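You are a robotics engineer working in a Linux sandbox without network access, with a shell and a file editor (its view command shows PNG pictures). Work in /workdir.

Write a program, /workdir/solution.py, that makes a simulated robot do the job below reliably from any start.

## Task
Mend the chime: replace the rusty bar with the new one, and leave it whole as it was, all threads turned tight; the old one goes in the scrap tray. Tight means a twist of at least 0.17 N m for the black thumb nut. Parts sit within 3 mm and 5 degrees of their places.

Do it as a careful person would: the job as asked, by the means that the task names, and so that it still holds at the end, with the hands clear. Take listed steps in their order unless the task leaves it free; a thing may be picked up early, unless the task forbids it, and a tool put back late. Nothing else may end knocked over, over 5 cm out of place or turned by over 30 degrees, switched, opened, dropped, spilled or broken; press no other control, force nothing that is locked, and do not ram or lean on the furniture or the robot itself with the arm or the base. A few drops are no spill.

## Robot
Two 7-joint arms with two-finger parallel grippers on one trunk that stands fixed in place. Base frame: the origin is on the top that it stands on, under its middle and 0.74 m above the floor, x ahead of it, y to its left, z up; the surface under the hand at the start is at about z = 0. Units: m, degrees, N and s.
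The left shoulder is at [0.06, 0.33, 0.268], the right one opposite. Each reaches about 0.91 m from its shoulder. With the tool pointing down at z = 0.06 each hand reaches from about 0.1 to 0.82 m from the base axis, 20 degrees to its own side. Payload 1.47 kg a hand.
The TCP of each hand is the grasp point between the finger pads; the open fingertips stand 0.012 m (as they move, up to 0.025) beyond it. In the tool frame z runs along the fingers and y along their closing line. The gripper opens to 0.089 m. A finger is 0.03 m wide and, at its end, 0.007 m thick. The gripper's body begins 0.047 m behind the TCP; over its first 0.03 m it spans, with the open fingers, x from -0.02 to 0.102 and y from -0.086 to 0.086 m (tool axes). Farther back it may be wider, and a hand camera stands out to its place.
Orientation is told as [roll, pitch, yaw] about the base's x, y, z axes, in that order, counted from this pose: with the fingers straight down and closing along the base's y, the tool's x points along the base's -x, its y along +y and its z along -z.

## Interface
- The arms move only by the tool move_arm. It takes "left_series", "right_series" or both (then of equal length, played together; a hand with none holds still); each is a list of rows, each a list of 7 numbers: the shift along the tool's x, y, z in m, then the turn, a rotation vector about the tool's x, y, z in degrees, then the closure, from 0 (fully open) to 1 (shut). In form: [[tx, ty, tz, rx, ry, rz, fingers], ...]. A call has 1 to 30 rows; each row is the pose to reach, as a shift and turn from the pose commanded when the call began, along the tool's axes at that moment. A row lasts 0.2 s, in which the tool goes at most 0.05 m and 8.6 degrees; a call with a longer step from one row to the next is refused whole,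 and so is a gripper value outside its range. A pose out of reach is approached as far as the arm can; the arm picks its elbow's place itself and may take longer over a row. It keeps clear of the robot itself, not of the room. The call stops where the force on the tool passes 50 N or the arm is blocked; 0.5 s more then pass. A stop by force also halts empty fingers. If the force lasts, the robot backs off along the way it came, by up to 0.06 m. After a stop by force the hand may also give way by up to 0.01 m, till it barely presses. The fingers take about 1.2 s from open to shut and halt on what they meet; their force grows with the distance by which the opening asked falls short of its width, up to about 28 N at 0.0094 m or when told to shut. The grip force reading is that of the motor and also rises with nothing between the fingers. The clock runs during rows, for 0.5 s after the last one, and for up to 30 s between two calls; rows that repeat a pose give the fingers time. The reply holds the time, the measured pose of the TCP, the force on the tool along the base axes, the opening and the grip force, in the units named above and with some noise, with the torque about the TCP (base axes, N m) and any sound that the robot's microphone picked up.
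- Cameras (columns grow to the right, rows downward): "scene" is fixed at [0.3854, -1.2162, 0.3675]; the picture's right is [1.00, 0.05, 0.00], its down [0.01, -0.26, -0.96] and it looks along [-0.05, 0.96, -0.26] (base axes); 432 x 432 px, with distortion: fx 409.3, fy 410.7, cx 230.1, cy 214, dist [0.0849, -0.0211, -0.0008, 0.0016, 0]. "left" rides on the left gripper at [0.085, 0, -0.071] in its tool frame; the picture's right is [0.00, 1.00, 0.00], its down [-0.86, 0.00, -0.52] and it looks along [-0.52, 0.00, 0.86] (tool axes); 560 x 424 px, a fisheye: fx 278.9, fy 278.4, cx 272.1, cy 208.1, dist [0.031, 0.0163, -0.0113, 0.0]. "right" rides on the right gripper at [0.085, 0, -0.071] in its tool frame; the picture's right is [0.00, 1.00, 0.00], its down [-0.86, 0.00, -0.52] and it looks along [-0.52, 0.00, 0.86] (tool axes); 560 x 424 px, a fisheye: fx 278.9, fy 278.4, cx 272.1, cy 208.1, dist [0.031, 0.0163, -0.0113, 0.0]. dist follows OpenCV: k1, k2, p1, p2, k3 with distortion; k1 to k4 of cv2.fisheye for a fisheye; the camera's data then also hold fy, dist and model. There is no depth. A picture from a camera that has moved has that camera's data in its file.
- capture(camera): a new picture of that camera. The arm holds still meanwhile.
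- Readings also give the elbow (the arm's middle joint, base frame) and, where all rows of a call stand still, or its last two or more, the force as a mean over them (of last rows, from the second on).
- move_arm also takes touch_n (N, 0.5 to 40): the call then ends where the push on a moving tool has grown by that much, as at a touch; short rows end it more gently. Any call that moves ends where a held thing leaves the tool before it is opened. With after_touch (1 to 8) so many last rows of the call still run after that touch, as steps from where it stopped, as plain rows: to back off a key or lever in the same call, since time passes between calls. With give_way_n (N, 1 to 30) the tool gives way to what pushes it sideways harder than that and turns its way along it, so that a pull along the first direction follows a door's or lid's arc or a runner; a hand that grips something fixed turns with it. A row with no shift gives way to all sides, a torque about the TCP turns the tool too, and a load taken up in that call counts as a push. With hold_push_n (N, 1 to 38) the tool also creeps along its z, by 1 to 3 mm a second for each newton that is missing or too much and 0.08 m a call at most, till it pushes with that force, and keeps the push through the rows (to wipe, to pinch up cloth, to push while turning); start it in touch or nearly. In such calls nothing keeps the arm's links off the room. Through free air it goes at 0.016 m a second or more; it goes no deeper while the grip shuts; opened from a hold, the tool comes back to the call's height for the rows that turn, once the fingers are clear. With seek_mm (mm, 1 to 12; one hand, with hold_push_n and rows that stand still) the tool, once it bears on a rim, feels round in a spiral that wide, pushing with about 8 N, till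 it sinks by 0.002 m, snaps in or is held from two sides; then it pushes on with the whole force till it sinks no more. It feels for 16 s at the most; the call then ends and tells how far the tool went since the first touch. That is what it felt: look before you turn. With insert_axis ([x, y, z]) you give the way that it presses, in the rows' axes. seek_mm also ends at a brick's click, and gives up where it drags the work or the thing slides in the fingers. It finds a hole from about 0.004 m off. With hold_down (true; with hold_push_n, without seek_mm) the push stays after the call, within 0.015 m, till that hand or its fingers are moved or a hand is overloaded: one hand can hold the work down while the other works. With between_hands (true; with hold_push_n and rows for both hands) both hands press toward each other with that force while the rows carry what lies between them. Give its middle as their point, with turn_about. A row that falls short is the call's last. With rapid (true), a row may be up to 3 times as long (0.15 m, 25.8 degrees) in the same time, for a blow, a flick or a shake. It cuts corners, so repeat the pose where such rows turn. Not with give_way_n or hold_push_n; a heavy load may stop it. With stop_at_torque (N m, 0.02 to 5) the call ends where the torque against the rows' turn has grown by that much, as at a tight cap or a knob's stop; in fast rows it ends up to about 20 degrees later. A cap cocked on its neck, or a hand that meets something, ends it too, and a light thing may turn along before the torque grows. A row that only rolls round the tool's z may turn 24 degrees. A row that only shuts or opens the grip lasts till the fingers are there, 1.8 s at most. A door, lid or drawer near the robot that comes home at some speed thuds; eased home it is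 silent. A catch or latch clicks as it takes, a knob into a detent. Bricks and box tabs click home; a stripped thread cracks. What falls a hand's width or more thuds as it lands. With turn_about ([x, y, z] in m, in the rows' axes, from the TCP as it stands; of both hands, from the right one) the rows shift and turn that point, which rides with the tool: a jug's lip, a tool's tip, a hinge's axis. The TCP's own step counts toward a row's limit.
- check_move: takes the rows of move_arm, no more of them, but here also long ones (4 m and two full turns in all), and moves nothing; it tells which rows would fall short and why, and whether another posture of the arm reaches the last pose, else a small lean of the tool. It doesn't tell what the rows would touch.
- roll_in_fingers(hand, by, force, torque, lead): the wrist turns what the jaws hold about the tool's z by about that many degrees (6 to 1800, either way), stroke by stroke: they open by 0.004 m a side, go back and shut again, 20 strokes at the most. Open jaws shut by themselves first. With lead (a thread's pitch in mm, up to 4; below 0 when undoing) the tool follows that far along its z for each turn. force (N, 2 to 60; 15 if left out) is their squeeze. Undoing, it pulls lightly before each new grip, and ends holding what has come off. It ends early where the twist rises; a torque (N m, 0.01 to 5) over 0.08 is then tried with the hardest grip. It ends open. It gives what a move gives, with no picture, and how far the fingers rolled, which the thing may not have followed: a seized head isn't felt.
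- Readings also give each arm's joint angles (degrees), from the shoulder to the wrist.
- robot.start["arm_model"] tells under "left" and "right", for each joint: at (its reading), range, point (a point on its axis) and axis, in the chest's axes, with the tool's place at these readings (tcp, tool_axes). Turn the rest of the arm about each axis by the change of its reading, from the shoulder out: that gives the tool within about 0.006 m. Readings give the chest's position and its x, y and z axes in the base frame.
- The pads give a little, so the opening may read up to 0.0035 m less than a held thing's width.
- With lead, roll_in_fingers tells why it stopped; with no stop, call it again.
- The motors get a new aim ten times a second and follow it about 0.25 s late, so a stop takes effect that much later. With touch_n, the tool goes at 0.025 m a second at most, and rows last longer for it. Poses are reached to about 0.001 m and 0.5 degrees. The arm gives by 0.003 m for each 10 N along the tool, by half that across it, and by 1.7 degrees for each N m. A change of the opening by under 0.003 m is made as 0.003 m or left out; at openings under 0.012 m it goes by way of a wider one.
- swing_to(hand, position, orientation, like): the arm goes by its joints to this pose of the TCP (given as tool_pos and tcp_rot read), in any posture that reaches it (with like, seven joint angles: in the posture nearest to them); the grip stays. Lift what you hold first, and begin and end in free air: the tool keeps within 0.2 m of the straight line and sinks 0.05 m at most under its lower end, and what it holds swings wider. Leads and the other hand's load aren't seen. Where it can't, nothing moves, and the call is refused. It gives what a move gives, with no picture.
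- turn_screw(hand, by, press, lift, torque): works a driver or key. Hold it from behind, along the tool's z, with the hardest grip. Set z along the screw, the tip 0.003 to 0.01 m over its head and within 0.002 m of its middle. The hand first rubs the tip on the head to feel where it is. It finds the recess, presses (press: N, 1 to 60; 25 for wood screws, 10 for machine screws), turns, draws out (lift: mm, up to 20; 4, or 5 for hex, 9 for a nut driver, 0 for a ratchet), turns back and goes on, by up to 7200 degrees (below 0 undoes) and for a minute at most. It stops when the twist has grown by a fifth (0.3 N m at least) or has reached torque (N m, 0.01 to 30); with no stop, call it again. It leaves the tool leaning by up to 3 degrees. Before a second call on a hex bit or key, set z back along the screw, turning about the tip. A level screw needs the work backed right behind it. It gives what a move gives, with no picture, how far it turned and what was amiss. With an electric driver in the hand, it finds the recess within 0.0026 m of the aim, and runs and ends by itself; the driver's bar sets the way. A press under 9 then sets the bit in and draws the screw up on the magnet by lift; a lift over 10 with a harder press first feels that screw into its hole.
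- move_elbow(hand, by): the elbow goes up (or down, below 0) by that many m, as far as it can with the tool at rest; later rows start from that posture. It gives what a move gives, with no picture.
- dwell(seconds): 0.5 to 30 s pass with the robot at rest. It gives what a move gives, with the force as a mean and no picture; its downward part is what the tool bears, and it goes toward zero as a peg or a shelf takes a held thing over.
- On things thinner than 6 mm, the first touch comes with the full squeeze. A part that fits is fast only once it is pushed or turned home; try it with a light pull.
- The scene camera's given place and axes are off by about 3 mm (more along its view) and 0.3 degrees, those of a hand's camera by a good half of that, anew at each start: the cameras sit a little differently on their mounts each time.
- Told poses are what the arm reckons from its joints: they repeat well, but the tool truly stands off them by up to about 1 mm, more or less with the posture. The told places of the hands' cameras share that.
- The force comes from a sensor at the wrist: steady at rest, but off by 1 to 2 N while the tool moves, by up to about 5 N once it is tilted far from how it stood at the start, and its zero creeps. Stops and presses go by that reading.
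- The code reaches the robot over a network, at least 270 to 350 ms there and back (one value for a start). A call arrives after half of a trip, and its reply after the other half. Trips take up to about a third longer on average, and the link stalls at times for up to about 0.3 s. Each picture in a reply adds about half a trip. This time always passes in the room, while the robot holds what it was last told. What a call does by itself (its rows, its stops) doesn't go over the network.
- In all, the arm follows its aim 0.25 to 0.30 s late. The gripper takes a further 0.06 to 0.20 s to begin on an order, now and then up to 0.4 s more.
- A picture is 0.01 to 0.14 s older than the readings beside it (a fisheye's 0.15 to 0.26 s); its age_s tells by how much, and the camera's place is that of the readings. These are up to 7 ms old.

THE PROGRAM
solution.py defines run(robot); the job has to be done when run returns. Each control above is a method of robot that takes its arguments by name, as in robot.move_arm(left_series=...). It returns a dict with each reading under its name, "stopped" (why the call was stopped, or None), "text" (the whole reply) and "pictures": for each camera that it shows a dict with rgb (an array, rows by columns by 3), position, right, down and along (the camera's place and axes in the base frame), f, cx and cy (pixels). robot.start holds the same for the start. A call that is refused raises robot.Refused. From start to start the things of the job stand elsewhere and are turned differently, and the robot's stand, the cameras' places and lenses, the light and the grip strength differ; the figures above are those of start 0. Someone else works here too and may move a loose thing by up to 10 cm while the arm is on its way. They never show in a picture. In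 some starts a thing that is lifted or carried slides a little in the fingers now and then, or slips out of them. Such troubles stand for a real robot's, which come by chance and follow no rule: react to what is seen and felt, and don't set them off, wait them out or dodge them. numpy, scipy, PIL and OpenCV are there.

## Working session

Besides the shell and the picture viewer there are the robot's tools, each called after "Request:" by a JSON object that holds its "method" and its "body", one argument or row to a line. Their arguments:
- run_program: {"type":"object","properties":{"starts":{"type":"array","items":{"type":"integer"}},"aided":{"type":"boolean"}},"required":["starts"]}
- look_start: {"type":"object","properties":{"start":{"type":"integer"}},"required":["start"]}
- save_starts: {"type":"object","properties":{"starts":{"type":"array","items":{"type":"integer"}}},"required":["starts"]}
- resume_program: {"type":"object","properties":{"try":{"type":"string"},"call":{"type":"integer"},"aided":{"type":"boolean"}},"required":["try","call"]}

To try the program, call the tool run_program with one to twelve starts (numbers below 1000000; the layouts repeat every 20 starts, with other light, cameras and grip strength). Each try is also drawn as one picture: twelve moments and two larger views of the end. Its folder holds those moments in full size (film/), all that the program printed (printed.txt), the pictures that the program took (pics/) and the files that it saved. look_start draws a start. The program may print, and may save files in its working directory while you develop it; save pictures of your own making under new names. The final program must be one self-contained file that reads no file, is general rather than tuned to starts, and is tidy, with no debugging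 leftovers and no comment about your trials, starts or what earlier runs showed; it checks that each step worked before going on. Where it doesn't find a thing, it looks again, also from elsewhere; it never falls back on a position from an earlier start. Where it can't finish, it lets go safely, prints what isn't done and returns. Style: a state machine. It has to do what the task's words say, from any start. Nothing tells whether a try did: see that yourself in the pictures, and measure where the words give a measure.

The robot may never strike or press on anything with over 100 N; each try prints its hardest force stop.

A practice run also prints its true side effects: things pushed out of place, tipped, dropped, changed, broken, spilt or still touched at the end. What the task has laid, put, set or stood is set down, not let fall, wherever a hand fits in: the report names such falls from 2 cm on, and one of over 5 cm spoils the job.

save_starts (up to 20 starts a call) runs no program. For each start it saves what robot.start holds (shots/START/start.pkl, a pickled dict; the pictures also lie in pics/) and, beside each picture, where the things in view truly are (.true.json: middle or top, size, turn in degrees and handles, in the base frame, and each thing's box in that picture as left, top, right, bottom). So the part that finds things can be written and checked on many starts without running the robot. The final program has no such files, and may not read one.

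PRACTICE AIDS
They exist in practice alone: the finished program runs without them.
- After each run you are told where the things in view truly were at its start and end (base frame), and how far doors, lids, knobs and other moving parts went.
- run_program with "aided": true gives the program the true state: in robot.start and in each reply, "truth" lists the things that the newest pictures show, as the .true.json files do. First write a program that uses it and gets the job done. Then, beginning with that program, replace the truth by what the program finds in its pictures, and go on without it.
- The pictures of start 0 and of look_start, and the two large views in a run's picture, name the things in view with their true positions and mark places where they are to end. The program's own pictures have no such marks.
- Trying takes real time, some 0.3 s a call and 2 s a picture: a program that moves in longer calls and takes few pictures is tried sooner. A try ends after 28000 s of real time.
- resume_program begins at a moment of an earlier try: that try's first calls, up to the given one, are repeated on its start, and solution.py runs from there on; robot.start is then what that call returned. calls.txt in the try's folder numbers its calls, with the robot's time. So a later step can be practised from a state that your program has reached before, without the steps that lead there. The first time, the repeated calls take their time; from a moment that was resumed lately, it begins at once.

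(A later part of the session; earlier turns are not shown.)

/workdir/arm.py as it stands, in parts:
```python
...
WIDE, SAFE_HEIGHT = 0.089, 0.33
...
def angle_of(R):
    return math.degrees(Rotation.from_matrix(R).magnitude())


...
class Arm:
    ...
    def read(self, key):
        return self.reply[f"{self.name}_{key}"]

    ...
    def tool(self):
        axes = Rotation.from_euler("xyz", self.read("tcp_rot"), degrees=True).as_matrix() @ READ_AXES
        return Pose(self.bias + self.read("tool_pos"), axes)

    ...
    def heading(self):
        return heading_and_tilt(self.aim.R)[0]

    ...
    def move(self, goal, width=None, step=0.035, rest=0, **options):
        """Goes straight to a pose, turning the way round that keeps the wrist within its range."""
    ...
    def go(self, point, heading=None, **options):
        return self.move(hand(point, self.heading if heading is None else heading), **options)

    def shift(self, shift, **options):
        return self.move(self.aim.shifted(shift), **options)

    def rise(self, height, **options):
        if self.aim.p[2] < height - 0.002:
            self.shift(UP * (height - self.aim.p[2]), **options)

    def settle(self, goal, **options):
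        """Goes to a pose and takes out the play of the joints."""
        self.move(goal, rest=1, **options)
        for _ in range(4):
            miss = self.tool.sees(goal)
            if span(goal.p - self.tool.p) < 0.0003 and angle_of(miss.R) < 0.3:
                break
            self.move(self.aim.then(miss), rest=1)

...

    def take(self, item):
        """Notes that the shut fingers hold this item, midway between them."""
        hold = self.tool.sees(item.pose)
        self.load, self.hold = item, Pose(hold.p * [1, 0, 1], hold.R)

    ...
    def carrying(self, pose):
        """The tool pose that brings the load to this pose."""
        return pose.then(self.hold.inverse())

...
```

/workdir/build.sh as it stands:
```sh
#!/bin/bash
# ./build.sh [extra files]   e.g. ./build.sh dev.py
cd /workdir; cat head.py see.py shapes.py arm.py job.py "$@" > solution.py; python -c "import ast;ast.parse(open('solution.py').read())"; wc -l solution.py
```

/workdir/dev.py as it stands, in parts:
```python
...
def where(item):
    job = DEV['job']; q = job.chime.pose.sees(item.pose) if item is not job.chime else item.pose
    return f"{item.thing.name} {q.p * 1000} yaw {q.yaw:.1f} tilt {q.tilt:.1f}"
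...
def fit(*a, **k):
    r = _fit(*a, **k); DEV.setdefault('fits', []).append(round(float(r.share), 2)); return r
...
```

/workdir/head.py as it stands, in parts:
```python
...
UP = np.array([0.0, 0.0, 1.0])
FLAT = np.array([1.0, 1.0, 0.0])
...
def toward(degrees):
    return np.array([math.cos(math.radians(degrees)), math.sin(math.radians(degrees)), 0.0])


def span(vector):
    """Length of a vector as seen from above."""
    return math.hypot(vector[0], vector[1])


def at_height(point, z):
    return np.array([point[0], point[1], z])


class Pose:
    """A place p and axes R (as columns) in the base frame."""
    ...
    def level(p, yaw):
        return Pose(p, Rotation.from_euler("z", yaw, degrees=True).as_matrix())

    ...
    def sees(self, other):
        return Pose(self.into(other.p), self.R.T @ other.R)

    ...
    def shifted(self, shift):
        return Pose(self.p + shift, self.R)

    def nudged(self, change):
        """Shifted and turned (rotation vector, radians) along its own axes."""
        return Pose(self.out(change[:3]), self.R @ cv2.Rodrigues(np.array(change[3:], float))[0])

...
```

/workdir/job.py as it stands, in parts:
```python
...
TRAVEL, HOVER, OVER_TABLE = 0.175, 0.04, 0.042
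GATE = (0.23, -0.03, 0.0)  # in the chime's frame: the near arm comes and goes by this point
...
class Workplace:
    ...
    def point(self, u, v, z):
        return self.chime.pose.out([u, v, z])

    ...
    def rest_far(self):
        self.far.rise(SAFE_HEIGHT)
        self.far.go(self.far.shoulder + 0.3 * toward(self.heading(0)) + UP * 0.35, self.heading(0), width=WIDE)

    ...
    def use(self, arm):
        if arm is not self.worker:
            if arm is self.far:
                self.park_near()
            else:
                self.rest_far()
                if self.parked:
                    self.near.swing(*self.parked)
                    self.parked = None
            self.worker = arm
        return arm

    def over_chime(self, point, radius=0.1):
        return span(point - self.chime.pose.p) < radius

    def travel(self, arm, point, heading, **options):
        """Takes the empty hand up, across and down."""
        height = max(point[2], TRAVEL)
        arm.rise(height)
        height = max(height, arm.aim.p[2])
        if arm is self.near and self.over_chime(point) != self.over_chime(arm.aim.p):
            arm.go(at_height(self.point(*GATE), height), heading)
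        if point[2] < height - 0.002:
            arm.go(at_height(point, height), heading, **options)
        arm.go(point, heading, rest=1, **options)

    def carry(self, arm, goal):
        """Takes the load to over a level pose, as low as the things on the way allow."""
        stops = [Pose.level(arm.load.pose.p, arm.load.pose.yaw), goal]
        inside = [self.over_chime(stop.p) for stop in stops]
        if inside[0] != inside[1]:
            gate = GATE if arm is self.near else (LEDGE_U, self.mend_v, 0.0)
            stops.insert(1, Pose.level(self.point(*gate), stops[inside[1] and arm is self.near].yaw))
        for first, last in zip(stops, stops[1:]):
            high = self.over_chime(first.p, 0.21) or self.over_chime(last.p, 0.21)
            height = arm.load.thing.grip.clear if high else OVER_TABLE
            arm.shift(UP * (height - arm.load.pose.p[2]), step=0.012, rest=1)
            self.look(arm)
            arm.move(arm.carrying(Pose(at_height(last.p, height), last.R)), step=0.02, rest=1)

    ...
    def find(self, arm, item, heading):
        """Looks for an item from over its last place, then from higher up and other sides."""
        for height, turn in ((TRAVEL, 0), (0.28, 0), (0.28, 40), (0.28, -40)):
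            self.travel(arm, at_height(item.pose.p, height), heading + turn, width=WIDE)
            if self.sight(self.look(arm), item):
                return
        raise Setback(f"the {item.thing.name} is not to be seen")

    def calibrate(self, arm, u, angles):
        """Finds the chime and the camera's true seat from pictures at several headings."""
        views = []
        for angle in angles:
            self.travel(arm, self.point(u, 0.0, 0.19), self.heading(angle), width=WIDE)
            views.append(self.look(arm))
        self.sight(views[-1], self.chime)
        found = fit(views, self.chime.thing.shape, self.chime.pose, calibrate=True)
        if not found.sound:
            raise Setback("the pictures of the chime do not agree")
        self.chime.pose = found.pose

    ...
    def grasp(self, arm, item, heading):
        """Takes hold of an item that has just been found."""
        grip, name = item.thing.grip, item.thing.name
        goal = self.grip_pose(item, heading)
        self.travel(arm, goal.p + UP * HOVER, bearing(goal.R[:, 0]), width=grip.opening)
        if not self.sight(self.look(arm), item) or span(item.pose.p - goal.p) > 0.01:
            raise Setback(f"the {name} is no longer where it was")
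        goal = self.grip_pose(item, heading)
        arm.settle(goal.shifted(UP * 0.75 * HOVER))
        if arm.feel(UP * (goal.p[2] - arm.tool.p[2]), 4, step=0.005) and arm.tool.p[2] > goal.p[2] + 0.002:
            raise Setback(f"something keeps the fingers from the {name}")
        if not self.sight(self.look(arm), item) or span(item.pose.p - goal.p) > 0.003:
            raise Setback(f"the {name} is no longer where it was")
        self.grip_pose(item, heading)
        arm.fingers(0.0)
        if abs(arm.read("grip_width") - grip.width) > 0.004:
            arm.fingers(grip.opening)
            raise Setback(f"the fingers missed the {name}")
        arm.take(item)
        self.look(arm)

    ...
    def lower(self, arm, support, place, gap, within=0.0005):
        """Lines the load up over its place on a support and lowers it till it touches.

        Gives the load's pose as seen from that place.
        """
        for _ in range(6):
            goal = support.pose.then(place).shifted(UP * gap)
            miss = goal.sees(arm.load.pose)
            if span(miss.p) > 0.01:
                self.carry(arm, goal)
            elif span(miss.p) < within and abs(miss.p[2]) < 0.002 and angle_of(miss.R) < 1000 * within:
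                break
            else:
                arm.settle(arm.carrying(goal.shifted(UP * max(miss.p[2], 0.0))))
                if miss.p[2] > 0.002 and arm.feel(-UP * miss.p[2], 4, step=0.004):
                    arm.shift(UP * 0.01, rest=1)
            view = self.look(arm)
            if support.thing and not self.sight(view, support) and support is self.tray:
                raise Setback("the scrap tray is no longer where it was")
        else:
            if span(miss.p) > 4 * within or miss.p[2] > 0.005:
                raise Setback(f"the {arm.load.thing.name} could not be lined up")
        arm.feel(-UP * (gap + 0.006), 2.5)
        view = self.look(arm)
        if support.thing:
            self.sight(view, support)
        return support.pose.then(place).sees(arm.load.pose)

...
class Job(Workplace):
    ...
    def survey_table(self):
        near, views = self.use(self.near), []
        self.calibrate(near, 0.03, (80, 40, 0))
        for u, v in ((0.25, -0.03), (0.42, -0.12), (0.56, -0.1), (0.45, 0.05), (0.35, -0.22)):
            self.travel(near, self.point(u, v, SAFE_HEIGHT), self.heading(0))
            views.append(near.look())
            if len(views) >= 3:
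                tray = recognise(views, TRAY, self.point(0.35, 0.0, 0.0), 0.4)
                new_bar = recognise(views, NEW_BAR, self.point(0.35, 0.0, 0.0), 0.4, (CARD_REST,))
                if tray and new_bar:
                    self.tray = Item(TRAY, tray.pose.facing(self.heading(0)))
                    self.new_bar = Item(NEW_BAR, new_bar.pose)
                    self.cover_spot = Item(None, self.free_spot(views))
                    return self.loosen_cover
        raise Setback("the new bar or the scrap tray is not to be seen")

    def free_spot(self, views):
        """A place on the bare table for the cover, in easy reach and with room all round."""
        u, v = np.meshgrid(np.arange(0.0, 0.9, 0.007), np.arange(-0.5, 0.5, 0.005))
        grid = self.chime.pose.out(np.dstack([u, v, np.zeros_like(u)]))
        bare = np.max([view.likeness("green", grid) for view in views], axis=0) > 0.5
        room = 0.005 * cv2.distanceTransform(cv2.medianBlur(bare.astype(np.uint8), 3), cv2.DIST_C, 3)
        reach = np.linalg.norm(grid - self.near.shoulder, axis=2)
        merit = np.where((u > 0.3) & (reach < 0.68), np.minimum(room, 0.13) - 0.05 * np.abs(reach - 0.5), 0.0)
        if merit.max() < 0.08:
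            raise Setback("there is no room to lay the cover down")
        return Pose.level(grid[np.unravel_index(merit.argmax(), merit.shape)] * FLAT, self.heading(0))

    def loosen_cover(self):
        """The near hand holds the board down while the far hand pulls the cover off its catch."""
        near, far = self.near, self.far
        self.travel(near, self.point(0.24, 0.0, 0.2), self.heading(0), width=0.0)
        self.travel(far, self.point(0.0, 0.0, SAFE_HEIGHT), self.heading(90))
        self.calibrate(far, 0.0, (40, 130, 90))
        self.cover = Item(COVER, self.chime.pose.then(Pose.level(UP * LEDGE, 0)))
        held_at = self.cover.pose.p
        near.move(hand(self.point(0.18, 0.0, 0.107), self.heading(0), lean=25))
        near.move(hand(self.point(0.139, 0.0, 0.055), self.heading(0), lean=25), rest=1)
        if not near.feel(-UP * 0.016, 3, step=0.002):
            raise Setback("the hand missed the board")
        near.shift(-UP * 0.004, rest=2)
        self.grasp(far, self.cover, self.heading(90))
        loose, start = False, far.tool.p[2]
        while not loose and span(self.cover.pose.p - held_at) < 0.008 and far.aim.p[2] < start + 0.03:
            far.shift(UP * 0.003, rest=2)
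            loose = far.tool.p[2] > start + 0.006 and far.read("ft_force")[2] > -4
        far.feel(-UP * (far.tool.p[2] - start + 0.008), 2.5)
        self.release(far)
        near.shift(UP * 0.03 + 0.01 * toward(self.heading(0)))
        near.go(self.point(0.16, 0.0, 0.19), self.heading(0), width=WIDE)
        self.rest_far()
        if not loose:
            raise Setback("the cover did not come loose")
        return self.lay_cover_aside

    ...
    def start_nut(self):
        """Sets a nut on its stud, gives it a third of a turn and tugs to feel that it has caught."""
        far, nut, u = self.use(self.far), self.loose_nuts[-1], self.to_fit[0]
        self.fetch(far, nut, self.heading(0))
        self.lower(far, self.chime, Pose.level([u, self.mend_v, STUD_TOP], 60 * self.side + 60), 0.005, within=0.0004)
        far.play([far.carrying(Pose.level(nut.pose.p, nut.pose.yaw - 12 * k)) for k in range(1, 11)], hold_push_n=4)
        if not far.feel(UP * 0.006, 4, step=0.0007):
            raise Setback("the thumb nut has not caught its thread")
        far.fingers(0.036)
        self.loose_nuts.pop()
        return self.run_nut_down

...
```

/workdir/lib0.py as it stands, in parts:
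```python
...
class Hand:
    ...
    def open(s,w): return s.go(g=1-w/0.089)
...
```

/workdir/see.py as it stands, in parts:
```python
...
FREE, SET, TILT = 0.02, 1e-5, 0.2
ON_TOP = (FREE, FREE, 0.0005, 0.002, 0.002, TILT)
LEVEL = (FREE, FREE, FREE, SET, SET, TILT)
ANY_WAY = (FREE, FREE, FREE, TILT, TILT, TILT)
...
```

```bash
cd /workdir && python - <<'EOF'
s=open('job.py').read()
old=s[s.index('        height = max(point[2], TRAVEL)\n'):s.index('    def carry(self')]
new='''        arm.rise(TRAVEL)
        if arm is self.near and self.over_chime(point) != self.over_chime(arm.aim.p):
            arm.go(at_height(self.point(*GATE), arm.aim.p[2]), heading)
            arm.go(at_height(arm.aim.p, max(point[2], TRAVEL)))
        arm.rise(point[2])
        if point[2] < arm.aim.p[2] - 0.002:
            arm.go(at_height(point, arm.aim.p[2]), heading, **options)
        arm.go(point, heading, rest=1, **options)

'''
s=s.replace(old,new)
s=s.replace("nut.pose.yaw - 12 * k)) for k in range(1, 11)]","nut.pose.yaw - 8 * k)) for k in range(1, 16)]")
open('job.py','w').write(s)
EOF
./build.sh dev.py
```

```text
1147 solution.py
```

Request:
{"method": "run_program", "body": {
  "starts": [0,14,16,19],
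  "aided": true
}}

```text
start 0: the program ran to its end; ended at 63 s after 36 calls; force stops 0; side effects: none; picture: runs/025_start0/film.png
truly, at the start (base frame, m): new bar middle [0.353, -0.463, 0.019], turned -66.0 degrees; chime cover middle [0.226, -0.198, 0.057], turned -45.0 degrees; scrap tray top [0.544, -0.552, 0.004], turned -45.0 degrees; leaflet middle [0.509, -0.138, 0.133], turned -46.0 degrees; card rest middle [0.353, -0.463, 0.009], turned -66.0 degrees; scrap tray middle [0.544, -0.552, 0.013], turned -45.0 degrees; door chime base middle [0.226, -0.198, 0.03], turned -45.0 degrees
truly, at the end (base frame, m): new bar middle [0.353, -0.463, 0.019], turned -66.0 degrees; chime cover middle [0.226, -0.198, 0.057], turned -45.0 degrees; scrap tray top [0.544, -0.552, 0.004], turned -45.0 degrees; card rest middle [0.353, -0.463, 0.009], turned -66.0 degrees; leaflet middle [0.509, -0.138, 0.133], turned -46.0 degrees; door chime base middle [0.226, -0.198, 0.03], turned -45.0 degrees; scrap tray middle [0.544, -0.552, 0.013], turned -45.0 degrees
loosen_cover: the left arm fell short: out of reach
loosen_cover: the left arm fell short: out of reach
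loosen_cover: the left arm fell short: out of reach
loosen_cover: the left arm fell short: out of reach
loosen_cover: the left arm fell short: out of reach
loosen_cover: the left arm fell short: out of reach
Not done: loosen_cover and all that follows.

start 14: the program ran to its end; ended at 413 s after 260 calls; force stops 0; side effects: none; picture: runs/025_start14/film.png
truly, at the start (base frame, m): new bar middle [0.421, -0.334, 0.019], turned -26.0 degrees; chime cover middle [0.191, -0.163, 0.057], turned -45.0 degrees; scrap tray top [0.509, -0.516, 0.004], turned -45.0 degrees; leaflet middle [0.472, -0.076, 0.133], turned -37.0 degrees; scrap tray middle [0.509, -0.516, 0.013], turned -45.0 degrees; card rest middle [0.421, -0.334, 0.009], turned -26.0 degrees; door chime base middle [0.191, -0.163, 0.03], turned -45.0 degrees
truly, at the end (base frame, m): new bar middle [0.421, -0.334, 0.019], turned -26.0 degrees; chime cover middle [0.194, -0.162, 0.059], turned -45.0 degrees; scrap tray top [0.509, -0.516, 0.004], turned -45.0 degrees; card rest middle [0.421, -0.334, 0.009], turned -26.0 degrees; door chime base middle [0.194, -0.162, 0.03], turned -45.0 degrees; leaflet middle [0.472, -0.076, 0.133], turned -37.0 degrees; scrap tray middle [0.509, -0.516, 0.013], turned -45.0 degrees
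loosen_cover: the left arm fell short: out of reach
loosen_cover: the left arm fell short: out of reach
loosen_cover: the left arm fell short: out of reach
loosen_cover: the left arm fell short: out of reach
loosen_cover: the left arm fell short: out of reach
loosen_cover: the left arm fell short: out of reach
Not done: loosen_cover and all that follows.

start 16: the program ran to its end; ended at 396 s after 260 calls; force stops 0; side effects: none; picture: runs/025_start16/film.png
truly, at the start (base frame, m): new bar middle [0.428, -0.346, 0.019], turned -38.0 degrees; chime cover middle [0.262, -0.163, 0.057], turned -45.0 degrees; scrap tray top [0.58, -0.516, 0.004], turned -45.0 degrees; card rest middle [0.428, -0.346, 0.009], turned -38.0 degrees; scrap tray middle [0.58, -0.516, 0.013], turned -45.0 degrees; leaflet middle [0.573, -0.095, 0.133], turned -28.0 degrees; door chime base middle [0.262, -0.163, 0.03], turned -45.0 degrees
truly, at the end (base frame, m): new bar middle [0.428, -0.346, 0.019], turned -38.0 degrees; chime cover middle [0.264, -0.163, 0.059], turned -45.0 degrees; scrap tray top [0.58, -0.516, 0.004], turned -45.0 degrees; card rest middle [0.428, -0.346, 0.009], turned -38.0 degrees; door chime base middle [0.263, -0.162, 0.03], turned -45.0 degrees; leaflet middle [0.573, -0.095, 0.133], turned -28.0 degrees; scrap tray middle [0.58, -0.516, 0.013], turned -45.0 degrees
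loosen_cover: the left arm fell short: out of reach
loosen_cover: the left arm fell short: out of reach
loosen_cover: the left arm fell short: out of reach
loosen_cover: the left arm fell short: out of reach
loosen_cover: the left arm fell short: out of reach
loosen_cover: the left arm fell short: out of reach
Not done: loosen_cover and all that follows.

start 19: the program ran to its end; ended at 159 s after 96 calls; force stops 0; side effects: none; picture: runs/025_start19/film.png
truly, at the start (base frame, m): new bar middle [0.478, 0.315, 0.019], turned 33.0 degrees; chime cover middle [0.233, 0.191, 0.057], turned 45.0 degrees; scrap tray top [0.587, 0.509, 0.004], turned 45.0 degrees; leaflet middle [0.285, 0.604, 0.133], turned 36.0 degrees; door chime base middle [0.233, 0.191, 0.03], turned 45.0 degrees; card rest middle [0.478, 0.315, 0.009], turned 33.0 degrees; scrap tray middle [0.587, 0.509, 0.013], turned 45.0 degrees
truly, at the end (base frame, m): new bar middle [0.478, 0.315, 0.019], turned 33.0 degrees; chime cover middle [0.233, 0.191, 0.057], turned 45.0 degrees; scrap tray top [0.587, 0.509, 0.004], turned 45.0 degrees; scrap tray middle [0.587, 0.509, 0.013], turned 45.0 degrees; card rest middle [0.478, 0.315, 0.009], turned 33.0 degrees
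survey_table: the left arm fell short: out of reach
survey_table: the left arm fell short: out of reach
survey_table: the left arm fell short: out of reach
survey_table: the left arm fell short: out of reach
survey_table: the left arm fell short: out of reach
survey_table: the left arm fell short: out of reach
Not done: survey_table and all that follows.
```

```bash
cd /workdir; cut -c1-230 runs/025_start0/log.txt | head -42; echo; cut -c1-230 runs/025_start14/log.txt | sed -n '24,90p'; echo; cut -c1-230 runs/025_start19/log.txt | head -30
```

```text
== find_chime call 0
  . 1 l 1.3 [461.2 -31.6 329.2] F [0.0, 0.2, -0.3] Mz 0.01 w 0.0889 J [33, 12, 10, 84, -2, 82, -136] 
  . 2 r 2.8 [ 418.4 -485.0  330.0] F [0.0, 0.1, 0.1] Mz 0.0 w 0.0889 J [-71, -23, 39, 117, 14, 81, 143] 
  . 3 l 7.6 [461.8 -31.6 330.2] F [0.1, -0.2, -0.4] Mz 0.0 w 0.0889 J [41, 12, 1, 84, 0, 82, 0] 
  . 5 r 13.8 [ 418.3 -485.1  330.5] F [0.1, -0.1, 0.2] Mz 0.0 w 0.0889 J [-45, -18, 18, 117, 5, 79, -5] 
== survey_table call 6
  . 7 l 17.1 [-191.0  256.1  350.2] F [-0.1, 0.5, 0.3] Mz 0.0 w 0.0889 J [44, -34, 0, 127, 0, 86, 0] 
  . 8 r 19.6 [229.6 -29.8 329.4] F [0.5, 0.1, 0.1] Mz 0.0 w 0.0889 J [-28, -34, 14, 129, 7, 83, -53] 
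  . 9 r 21.2 [229.4 -30.1 189.7] F [0.2, -0.3, 0.3] Mz 0.01 w 0.0889 J [-28, -30, 17, 150, 10, 59, -53] 
  . 10 r 23.5 [ 29.9  -0.3 189.9] F [0.2, -0.2, 0.3] Mz 0.0 w 0.0889 J [-6, -62, 31, 162, 28, 77, -32] 
  . 12 r 26.4 [ 29.6   0.3 190.0] F [-0.2, -0.1, 0.0] Mz 0.0 w 0.0889 J [-15, -68, 37, 161, 34, 82, 0] 
  . 14 r 29.4 [ 30.0   0.4 189.8] F [0.2, 0.0, 0.1] Mz 0.0 w 0.0889 J [-24, -75, 42, 160, 41, 89, 33] 
 #5 sight True [1.0] chime [ 228.4 -199.5   -0.0] yaw -45.1 tilt 0.1 err [ 2.4 -1.5 -0.0] yaw -0.1 truetilt 0
 #5 calibrated right 1.0 [ 1.2  1.0  1.0 -2.2  0.8  0.1] bias [-0.3 -0.7 -0.2] err [ 0.1 -1.1 -0.1] yaw -0.0 truetilt 0
  . 16 r 32.1 [230.3 -29.0 189.9] F [0.2, -0.2, 0.1] Mz 0.0 w 0.0889 J [-55, -38, 41, 149, 27, 64, 11] 
  . 17 r 34.0 [230.4 -29.8 330.6] F [-0.1, -0.2, -0.4] Mz 0.01 w 0.0889 J [-57, -41, 32, 128, 20, 87, 12] 
  . 18 r 35.2 [249.6 -29.4 330.1] F [-0.2, 0.0, 0.0] Mz 0.01 w 0.0889 J [-58, -37, 33, 126, 19, 86, 12] 
  . 20 r 38.2 [ 420.1 -119.6  330.0] F [0.2, -0.3, 0.1] Mz 0.01 w 0.0889 J [-68, -6, 33, 105, 3, 79, 8] 
  . 22 r 40.9 [560.5 -98.6 330.2] F [-0.1, -0.4, 0.1] Mz 0.02 w 0.0889 J [-57, 29, 35, 65, -16, 90, 19] 
 spot [ 525.0 -210.0   -0.6] scrap tray [475.3 -25.9  -0.5] yaw -0.2 tilt 0.1 err [-0.4 -1.8  0.3] yaw -0.2 truetilt 0 new bar [277.5 -98.3  17.0] yaw 159.0 tilt 0.1 err [-0.4 -2.0  0.3] yaw -0.1 truetilt 0
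== loosen_cover call 23
  . 24 r 45.8 [239.8   0.8 330.4] F [0.1, -0.2, -0.3] Mz 0.01 w 0.0 J [-55, -36, 35, 125, 20, 85, 18] 
  . 25 r 47.7 [239.6   0.5 200.0] F [0.2, 0.3, 0.0] Mz 0.01 w 0.0 J [-55, -34, 44, 144, 25, 64, 16] 
  * 26 l 51.0 [-11.6  14.9 350.2] F [-0.3, 0.0, -0.1] Mz 0.01 w 0.0889 J [46, 14, 30, 81, -6, 86, 115]  left hand out of reach, approached as far as the arm can: row 12 (row 12: the arm would meet the other arm; short by 0.019 m a
!! loosen_cover: the left arm fell short: out of reach
== loosen_cover call 26
  . 27 r 52.3 [239.4   0.4 200.2] F [0.4, 0.1, 0.0] Mz 0.01 w 0.0 J [-55, -34, 44, 144, 25, 64, 16] 
  * 28 l 53.4 [-11.8  15.4 350.2] F [-0.3, 0.4, 0.3] Mz 0.01 w 0.0889 J [46, 13, 30, 81, -6, 86, 115]  left hand out of reach, approached as far as the arm can: row 1 (row 1: the arm would meet the other arm; short by 0.019 m and 
!! loosen_cover: the left arm fell short: out of reach
== loosen_cover call 28
  . 29 r 54.7 [239.4   0.4 200.2] F [0.3, 0.1, 0.1] Mz 0.02 w 0.0 J [-55, -34, 44, 144, 25, 64, 16] 
  * 30 l 55.8 [-11.8  15.4 350.2] F [-0.2, 0.5, 0.1] Mz 0.01 w 0.0889 J [46, 13, 30, 81, -6, 86, 115]  left hand out of reach, approached as far as the arm can: row 1 (row 1: the arm would meet the other arm; short by 0.019 m and 
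!! loosen_cover: the left arm fell short: out of reach
== loosen_cover call 30
  . 31 r 57.1 [239.4   0.4 200.2] F [0.5, -0.1, -0.1] Mz 0.02 w 0.0 J [-55, -34, 44, 144, 25, 64, 16] 
  * 32 l 58.1 [-11.8  15.4 350.2] F [0.0, 0.3, 0.1] Mz 0.01 w 0.0889 J [46, 13, 30, 81, -6, 86, 115]  left hand out of reach, approached as far as the arm can: row 1 (row 1: the arm would meet the other arm; short by 0.019 m and 5
!! loosen_cover: the left arm fell short: out of reach
== loosen_cover call 32
  . 33 r 59.4 [239.4   0.4 200.2] F [0.2, -0.1, 0.1] Mz 0.01 w 0.0 J [-55, -34, 44, 144, 25, 64, 16] 
  * 34 l 60.5 [-11.8  15.4 350.2] F [-0.3, 0.4, -0.1] Mz 0.01 w 0.0889 J [46, 13, 30, 81, -6, 86, 115]  left hand out of reach, approached as far as the arm can: row 1 (row 1: the arm would meet the other arm; short by 0.019 m and
!! loosen_cover: the left arm fell short: out of reach
== loosen_cover call 34

  . 26 l 52.8 [ -0.0   0.1 347.4] F [0.1, 0.0, 0.1] Mz -0.02 w 0.0887 J [38, 8, 40, 88, -5, 85, 124] 
  . 27 l 54.1 [ -0.3   0.5 329.9] F [0.2, -0.1, 0.3] Mz -0.01 w 0.0887 J [37, 8, 40, 92, -5, 81, 123] 
  . 28 l 56.5 [ -0.1   0.8 329.7] F [-0.2, -0.3, 0.3] Mz -0.01 w 0.0887 J [35, 8, 43, 92, -5, 81, 73] 
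  . 29 l 58.4 [ -0.2   0.3 190.2] F [0.2, -0.3, 0.2] Mz -0.01 w 0.0887 J [35, 12, 41, 111, -9, 59, 76] 
  . 31 l 62.7 [  0.5   0.2 189.6] F [-0.2, 0.3, 0.0] Mz -0.01 w 0.0887 J [45, 11, 31, 111, -6, 59, 164] 
  . 33 l 65.6 [ -0.2   0.3 189.7] F [0.1, -0.3, 0.4] Mz -0.01 w 0.0887 J [42, 11, 35, 111, -7, 59, 125] 
 #11 sight True [0.97] chime [ 191.2 -163.2   -4.4] yaw -45.1 tilt 0.1 err [ 0.2 -0.2 -4.4] yaw -0.1 truetilt 0
 #11 calibrated left 0.98 [-0.9 -0.7 -0.7 -1.1  1.3  1.0] bias [ 0.1 -0.2  0.2] err [ 0.3  0.5 -4.4] yaw -0.1 truetilt 0
  . 35 r 68.1 [179.2   1.1 107.2] F [-0.4, -0.5, 0.4] Mz -0.05 w 0.0 J [-35, -15, 32, 152, 26, 63, 22] 
  . 36 r 69.6 [139.2   0.4  55.4] F [0.3, -0.5, 0.4] Mz -0.01 w 0.0 J [-31, -11, 35, 160, 32, 51, 22] 
  * 37 r 71.4 [139.3   0.9  51.1] F [0.2, -0.5, 0.3] Mz -0.01 w 0.0 J [-31, -10, 36, 160, 32, 50, 22] {'touch_n': 3} stopped in row 4 (right hand): TOUCH
  * 38 r 72.8 [139.3   0.9  51.1] F [0.3, -0.5, 0.6] Mz 0.0 w 0.0 J [-31, -10, 36, 160, 32, 50, 22] {'touch_n': 3} stopped in row 2 (right hand): TOUCH
  * 39 r 74.2 [139.3   0.9  51.1] F [0.2, -0.6, 0.7] Mz -0.01 w 0.0 J [-31, -10, 36, 160, 32, 50, 22] {'touch_n': 3} stopped in row 2 (right hand): TOUCH
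  * 40 r 75.5 [139.3   0.9  51.1] F [0.2, -0.5, 0.5] Mz 0.0 w 0.0 J [-31, -10, 35, 160, 32, 50, 22] {'touch_n': 3} stopped in row 2 (right hand): TOUCH
  . 41 r 77.0 [139.4   0.9  51.0] F [-4.5, 0.4, 14.5] Mz -0.04 w 0.0 J [-31, -10, 35, 160, 32, 50, 22] 
  . 42 l 78.7 [ -0.4   0.7 196.8] F [-0.1, -0.5, 0.4] Mz -0.01 w 0.0699 J [41, 11, 35, 111, -7, 59, 125] 
  . 43 l 80.2 [ -0.7   0.4 143.6] F [-0.1, -0.2, -0.3] Mz 0.0 w 0.0699 J [43, 15, 33, 115, -11, 51, 127] 
 #12 sight True [0.93] cover [ 0.1 -0.1 18.1] yaw 0.0 tilt 0.1 err [ 0.4  0.4 -4.3] yaw -0.1 truetilt 0
  . 45 l 82.2 [ -0.2   0.2 132.8] F [0.1, 0.1, 0.6] Mz 0.0 w 0.0699 J [43, 16, 33, 116, -11, 50, 128] 
  * 46 l 84.5 [ -0.2   0.3 103.9] F [-0.2, -0.2, 0.1] Mz -0.01 w 0.0699 J [44, 19, 32, 117, -14, 46, 130] {'touch_n': 4}
 #13 sight True [0.89] cover [ 0.6 -0.2 18.2] yaw 0.1 tilt 0.1 err [ 0.6 -0.0 -4.2] yaw -0.1 truetilt 0
  . 48 l 87.0 [ -0.2  -0.6 106.5] F [-2.2, 2.1, 6.2] Mz 0.25 w 0.0401 J [44, 19, 32, 117, -14, 46, 130] 
 #14 held [0.92, 0.91, 0.35] [ 1.0  0.1 88.7] cover [ 0.5  0.1 18.2] yaw 0.1 tilt 0.7 err [ 0.7  0.2 -4.2] yaw -0.1 truetilt 0
  . 50 l 89.1 [ -0.2  -0.6 106.5] F [-2.4, -1.8, 0.2] Mz 0.06 w 0.0401 J [44, 19, 32, 117, -14, 46, 130] 
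  . 51 l 90.7 [ -0.2  -0.4 106.5] F [-1.4, -5.1, -6.2] Mz -0.05 w 0.0401 J [44, 19, 32, 117, -14, 46, 130] 
  . 52 l 92.2 [ -0.4   1.0 106.7] F [2.1, -6.2, -10.9] Mz -0.27 w 0.0401 J [44, 19, 32, 117, -14, 46, 129] 
  * 53 l 93.8 [ -0.1   0.4 115.5] F [0.2, 0.0, -1.8] Mz -0.01 w 0.0401 J [44, 18, 32, 117, -13, 47, 129]  heard: pop
  * 54 l 96.2 [ -0.0   0.6 107.7] F [0.4, 0.6, 0.4] Mz 0.0 w 0.0401 J [44, 19, 32, 117, -13, 46, 129] {'touch_n': 2.5} stopped in row 8 (left hand): TOUCH
  . 55 l 97.9 [ -0.0   0.6 107.7] F [0.2, 0.0, 0.5] Mz -0.01 w 0.0705 J [44, 19, 32, 117, -13, 46, 129] 
  . 56 l 99.8 [ -0.4   0.3 158.1] F [0.1, -0.2, 0.1] Mz -0.01 w 0.0705 J [43, 14, 33, 114, -9, 53, 127] 
 #15 sight True [0.94] cover [ 0.3  1.4 19.0] yaw 0.0 tilt 0.1 err [ 0.5  0.2 -5.4] yaw -0.1 truetilt 0
  . 58 r 101.6 [149.2   1.0  81.0] F [-0.3, 0.0, 0.0] Mz -0.01 w 0.0 J [-31, -15, 33, 158, 30, 58, 22] 
  . 59 r 103.5 [160.2   1.0 194.0] F [0.2, -0.3, 0.4] Mz 0.01 w 0.0887 J [-24, -52, 33, 158, 27, 71, 32] 
  * 60 l 105.2 [ -1.4   0.6 251.3] F [0.4, 0.2, 0.0] Mz -0.01 w 0.0705 J [42, 8, 34, 105, -4, 67, 123]  left hand out of reach, approached as far as the arm can: row 4 (row 4: the arm would meet the other arm; short by 0.024 m and
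!! loosen_cover: the left arm fell short: out of reach
== loosen_cover call 60
  . 61 r 107.1 [159.0   2.0 203.3] F [0.2, -0.2, 0.2] Mz 0.0 w 0.0887 J [-24, -53, 32, 157, 26, 73, 33] 
  . 62 r 108.8 [239.3   1.7 203.0] F [0.3, -0.1, 0.3] Mz 0.01 w 0.0032 J [-34, -37, 30, 150, 20, 64, 27] 
  . 63 l 110.4 [ -1.3   0.2 329.4] F [0.4, -0.2, 0.2] Mz 0.0 w 0.0705 J [42, 6, 34, 94, -3, 80, 123] 
  . 64 l 111.7 [ -0.5  -0.2 329.2] F [0.2, -0.4, 0.3] Mz -0.01 w 0.0705 J [42, 7, 34, 93, -4, 80, 123] 
  . 65 l 114.0 [ -0.5   0.1 329.0] F [0.2, 0.1, 0.3] Mz 0.0 w 0.0887 J [40, 7, 37, 93, -4, 80, 73] 
  . 66 l 116.0 [  0.0  -0.2 190.1] F [0.0, 0.2, 0.4] Mz 0.0 w 0.0887 J [40, 12, 36, 111, -8, 58, 76] 
  . 68 l 120.1 [ -0.3  -0.0 190.0] F [-0.1, -0.2, 0.6] Mz -0.01 w 0.0887 J [49, 11, 27, 111, -6, 58, 164] 
  . 70 l 123.0 [ -0.1   0.1 190.1] F [0.3, 0.0, -0.2] Mz -0.01 w 0.0887 J [46, 11, 30, 111, -7, 58, 125] 
 #18 sight True [0.93] chime [ 192.5 -161.6   -3.1] yaw -45.2 tilt 0.0 err [ 0.5  0.4 -3.1] yaw -0.2 truetilt 0
 #18 calibrated left 0.96 [-1.1 -0.6 -0.9 -1.0  1.9  1.5] bias [ 0.3 -0.2  0.1] err [ 0.5  0.4 -3.0] yaw -0.2 truetilt 0
  . 72 r 125.7 [178.9   1.5 110.4] F [0.0, -0.5, 0.3] Mz -0.02 w 0.0 J [-33, -15, 29, 152, 26, 64, 23] 
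  . 73 r 127.3 [138.0   1.3  58.6] F [0.0, -0.6, 0.4] Mz -0.02 w 0.0 J [-29, -12, 33, 159, 32, 52, 23] 
  * 74 r 129.5 [138.7   2.0  49.7] F [-0.1, -0.5, 0.6] Mz -0.02 w 0.0 J [-29, -9, 33, 160, 31, 50, 23] {'touch_n': 3} stopped in row 7 (right hand): TOUCH
  * 75 r 130.8 [138.6   2.0  49.7] F [-0.3, -0.3, 0.6] Mz -0.03 w 0.0 J [-29, -9, 33, 160, 31, 50, 23] {'touch_n': 3} stopped in row 2 (right hand): TOUCH
  * 76 r 132.1 [138.6   2.1  49.7] F [0.1, -0.7, 0.7] Mz -0.03 w 0.0 J [-29, -9, 33, 160, 31, 50, 23] {'touch_n': 3} stopped in row 2 (right hand): TOUCH
  * 77 r 133.4 [138.7   2.0  49.7] F [-0.2, -0.8, 0.6] Mz -0.04 w 0.0 J [-29, -9, 33, 160, 31, 50, 23] {'touch_n': 3} stopped in row 2 (right hand): TOUCH
  . 78 r 134.9 [138.6   2.2  49.6] F [-4.0, -2.2, 14.0] Mz -0.03 w 0.0 J [-29, -9, 33, 160, 31, 50, 23] 
  . 79 l 136.5 [ -0.8   0.8 188.9] F [0.5, 0.1, 0.3] Mz -0.01 w 0.0699 J [46, 11, 30, 112, -6, 58, 124] 
  . 80 l 138.1 [ -0.1   0.6 143.8] F [-0.2, 0.0, 0.2] Mz -0.01 w 0.0699 J [46, 15, 29, 115, -9, 51, 126] 
 #19 sight True [0.93] cover [ 0.3 -0.0 18.2] yaw 0.1 tilt 0.1 err [ 0.7  0.1 -4.8] yaw -0.1 truetilt 0
  . 82 l 140.0 [  0.5   0.4 133.9] F [0.1, -0.1, 0.4] Mz 0.0 w 0.0699 J [47, 16, 29, 116, -10, 50, 127] 
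  . 83 l 141.4 [ -0.5   0.7 132.9] F [-0.1, -0.3, 0.6] Mz 0.0 w 0.0699 J [47, 15, 29, 116, -10, 50, 127] 
  . 84 l 142.7 [ -0.6  -0.2 134.3] F [-0.1, -0.3, 0.4] Mz 0.0 w 0.0699 J [47, 15, 29, 116, -10, 50, 127] 
  . 85 l 144.1 [  0.2  -0.4 133.1] F [0.2, 0.1, 0.5] Mz 0.0 w 0.0699 J [47, 16, 29, 116, -9, 50, 126] 
  . 86 l 145.4 [ -0.6   0.6 133.2] F [0.2, 0.1, 0.3] Mz -0.01 w 0.0699 J [47, 15, 29, 116, -10, 50, 126] 
  * 87 l 147.7 [ -0.4   0.6 103.5] F [0.1, 0.1, 0.6] Mz 0.01 w 0.0699 J [48, 19, 28, 117, -12, 46, 128] {'touch_n': 4}
 #20 sight True [0.89] cover [ 0.3 -0.0 17.9] yaw 0.1 tilt 0.1 err [ 0.6  0.1 -5.1] yaw -0.1 truetilt 0
  . 89 l 150.8 [ -0.2  -0.3 106.1] F [0.5, -0.4, 3.7] Mz 0.0 w 0.0401 J [48, 18, 28, 117, -12, 46, 128] 
 #21 held [0.93, 0.92, 0.36] [ 0.6 -0.1 88.5] cover [ 0.3  0.3 18.0] yaw 0.2 tilt 0.0 err [ 0.9  0.3 -4.1] yaw 0.0 truetilt 0
  . 91 l 152.9 [ -0.2   0.4 106.2] F [0.9, -0.2, 0.4] Mz 0.0 w 0.0401 J [48, 18, 28, 117, -12, 46, 128] 
  . 92 l 154.4 [ -0.6   0.4 109.2] F [0.4, 0.2, -1.3] Mz 0.0 w 0.0401 J [47, 18, 28, 117, -11, 46, 128] 

== find_chime call 0
  . 1 r 1.3 [458.4  64.3 330.4] F [0.2, -0.1, 0.1] Mz 0.0 w 0.0888 J [40, 17, 5, 78, -1, 84, -134] 
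  . 2 l 6.3 [359.4 541.0 333.3] F [-0.2, 0.4, -0.5] Mz 0.0 w 0.0888 J [-28, -21, -5, 121, -2, 80, 1] 
  . 4 r 12.0 [458.3  64.4 330.4] F [0.2, -0.3, 0.2] Mz 0.01 w 0.0888 J [49, 17, -6, 78, 1, 84, -1] 
== survey_table call 5
  . 6 r 15.4 [-191.0 -245.6  349.6] F [0.2, 0.0, 0.0] Mz 0.0 w 0.0888 J [53, -34, -5, 127, -3, 86, 3] 
  . 7 l 18.2 [229.5 -29.9 332.4] F [-0.1, 0.1, -0.1] Mz 0.0 w 0.0888 J [-7, -24, 5, 123, 2, 80, -37] 
  . 8 l 20.1 [229.3 -29.9 189.2] F [-0.4, -0.1, 0.1] Mz 0.0 w 0.0888 J [-6, -19, 5, 143, 2, 56, -37] 
  . 9 l 22.3 [ 29.5   0.8 189.5] F [-0.2, 0.4, -0.2] Mz 0.0 w 0.0888 J [9, -54, 19, 162, 17, 70, -19] 
  . 11 l 25.0 [ 29.3   0.4 189.4] F [-0.3, 0.0, 0.1] Mz 0.0 w 0.0888 J [0, -57, 28, 162, 24, 73, 13] 
  . 13 l 27.7 [ 29.4  -0.3 189.9] F [-0.4, 0.1, 0.1] Mz -0.01 w 0.0888 J [-10, -62, 35, 160, 31, 78, 45] 
 #5 sight True [1.0] chime [234.1 191.6   2.4] yaw 45.0 tilt 0.0 err [1.1 0.6 2.4] yaw 0.0 truetilt 0
 #5 calibrated left 0.99 [ 0.0  0.6  0.7 -0.5  0.1 -0.0] bias [ 0.3  0.1 -0.0] err [ 0.6 -0.1  2.4] yaw 0.0 truetilt 0
  . 15 l 30.6 [229.9 -30.1 187.3] F [-0.5, -0.1, -0.3] Mz 0.0 w 0.0888 J [-35, -22, 32, 142, 14, 57, 32] 
  . 16 l 32.4 [229.8 -30.1 330.4] F [0.0, -0.1, 0.3] Mz 0.0 w 0.0888 J [-36, -27, 27, 122, 12, 82, 32] 
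  . 17 l 33.7 [249.4 -29.8 329.6] F [-0.5, 0.3, -0.3] Mz 0.0 w 0.0888 J [-37, -24, 27, 120, 11, 81, 31] 
  . 19 l 36.4 [ 419.3 -120.0  330.3] F [-0.5, 0.4, -0.4] Mz 0.0 w 0.0888 J [-32, 19, 32, 78, -9, 85, 43] 
  * 21 l 38.8 [ 533.1 -104.5  328.5] F [-0.4, 0.0, 0.0] Mz 0.0 w 0.0888 J [-18, 54, 24, 17, -20, 108, 34]  left hand out of reach, approached as far as the arm can: row 5 (row 5: the arm is stretched; short by 0.026 m and 0.0 degr
!! survey_table: the left arm fell short: out of reach
== survey_table call 21
  . 22 l 42.1 [230.0 -28.7 329.4] F [-0.2, -0.2, 0.0] Mz 0.0 w 0.0888 J [-45, -30, 34, 122, 16, 83, -52] 
  . 23 l 43.8 [230.2 -28.4 190.1] F [-0.4, 0.2, 0.0] Mz 0.0 w 0.0888 J [-44, -25, 40, 141, 18, 60, -51] 
  . 24 l 46.1 [ 30.4   2.3 189.9] F [-0.4, 0.5, 0.0] Mz 0.0 w 0.0888 J [-16, -66, 38, 160, 35, 82, -39] 
  . 26 l 48.8 [ 29.9   2.3 190.1] F [-0.2, 0.2, -0.1] Mz 0.0 w 0.0888 J [-25, -73, 43, 159, 41, 89, -6] 
  . 28 l 51.5 [ 29.9   2.1 190.0] F [-0.4, -0.2, -0.1] Mz 0.0 w 0.0888 J [-33, -81, 47, 158, 46, 96, 27] 
 #10 sight True [1.0] chime [233.4 190.5   2.3] yaw 45.0 tilt 0.0 err [ 0.4 -0.5  2.3] yaw 0.0 truetilt 0
 #10 calibrated left 1.0 [-0.2 -0.0  0.8 -1.4  1.1  1.0] bias [0.5 0.3 0.0] err [ 0.9 -0.2  2.3] yaw 0.0 truetilt 0
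  . 30 l 54.1 [230.0 -29.1 191.3] F [0.2, 0.3, -0.5] Mz 0.0 w 0.0888 J [-73, -46, 62, 139, 42, 72, 9] 
  . 31 l 55.8 [229.0 -28.9 330.9] F [0.0, -0.1, -0.3] Mz -0.01 w 0.0888 J [-73, -45, 48, 120, 32, 92, 12] 
  . 32 l 57.1 [249.8 -28.7 330.9] F [-0.3, -0.1, -0.1] Mz -0.01 w 0.0888 J [-76, -42, 51, 118, 31, 91, 12] 
```

```bash
cd /workdir && python - <<'EOF'
s=open('arm.py').read()
old=s[s.index('    def settle(self'):s.index('    def take(self')]
new='''    def settle(self, goal, within=0.0006):
        """Goes to a pose and takes out the play of the joints."""
        self.move(goal, rest=1)
        for _ in range(4):
            miss = self.tool.sees(goal)
            if span(goal.p - self.tool.p) < within and angle_of(miss.R) < 0.4:
                break
            self.move(self.aim.nudged(0.7 * np.append(miss.p, Rotation.from_matrix(miss.R).as_rotvec())), rest=1)

    def feel(self, shift, force, step=0.0015):
        """Feels its way along a shift; True where something stops it twice at the same place."""
        goal, stop = self.aim.shifted(shift), None
        for _ in range(5):
            if self.move(goal, step=step, rest=1, touch_n=force):
                return False
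            if stop is not None and abs(self.tool.p[2] - stop) < 0.001:
                break
            stop = self.tool.p[2]
        return True

    def in_reach(self, point):
        """The nearest point at this height that the hand gets to with its fingers down."""
        reach, way = math.sqrt(0.649 ** 2 - point[2] ** 2) + 0.056, (point - self.shoulder) * FLAT
        return point - way * max(0.0, 1 - reach / span(way))

    def raise_elbow(self):
        self.reply = self.robot.move_elbow(hand=self.name, by=0.2)
        self.aim = self.tool

'''
s=s.replace(old,new); open('arm.py','w').write(s)
s=open('see.py').read()
s=s.replace("LEVEL = (FREE","ON_TABLE = (FREE, FREE, SET, 0.002, 0.002, TILT)\nLEVEL = (FREE"); open('see.py','w').write(s)
s=open('job.py').read()
s=s.replace("found = fit(views, self.chime.thing.shape, self.chime.pose, calibrate=True)","guess = Pose.level(self.chime.pose.p * FLAT, self.chime.pose.yaw)\n        found = fit(views, self.chime.thing.shape, guess, ON_TABLE, calibrate=True)")
s=s.replace("self.travel(arm, at_height(item.pose.p, height), heading + turn, width=WIDE)","self.travel(arm, arm.in_reach(at_height(item.pose.p, height)), heading + turn, width=WIDE)")
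s=s.replace("self.travel(near, self.point(u, v, SAFE_HEIGHT), self.heading(0))","self.travel(near, near.in_reach(self.point(u, v, SAFE_HEIGHT)), self.heading(0))")
s=s.replace("merit = np.where((u > 0.3) & (reach < 0.68), np.minimum(room, 0.13) - 0.05 * np.abs(reach - 0.5), 0.0)\n        if merit.max() < 0.08:","merit = np.where((u > 0.3) & (reach < 0.66), np.minimum(room, 0.13) - 0.1 * np.abs(reach - 0.48), 0.0)\n        if merit.max() < 0.07:")
s=s.replace('''        self.travel(near, self.point(0.24, 0.0, 0.2), self.heading(0), width=0.0)
''','''        self.travel(near, self.point(0.26, -0.03 * self.side, 0.2), self.heading(0), width=0.0)
        near.raise_elbow()
''')
s=s.replace('''        near.shift(UP * 0.03 + 0.01 * toward(self.heading(0)))
        near.go(self.point(0.16, 0.0, 0.19), self.heading(0), width=WIDE)
        self.rest_far()
''','''        self.rest_far()
        near.shift(UP * 0.03 + 0.01 * toward(self.heading(0)))
        near.go(self.point(0.2, 0.0, 0.19), self.heading(0), width=WIDE)
''')
s=s.replace("arm.settle(arm.carrying(goal.shifted(UP * max(miss.p[2], 0.0))))","arm.settle(arm.carrying(goal.shifted(UP * max(miss.p[2], 0.0))), 0.7 * within)")
s=s.replace("arm.settle(goal.shifted(UP * 0.75 * HOVER))","arm.settle(goal.shifted(UP * 0.75 * HOVER), 0.001)")
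open('job.py','w').write(s)
EOF
./build.sh dev.py
```

```text
1160 solution.py
```

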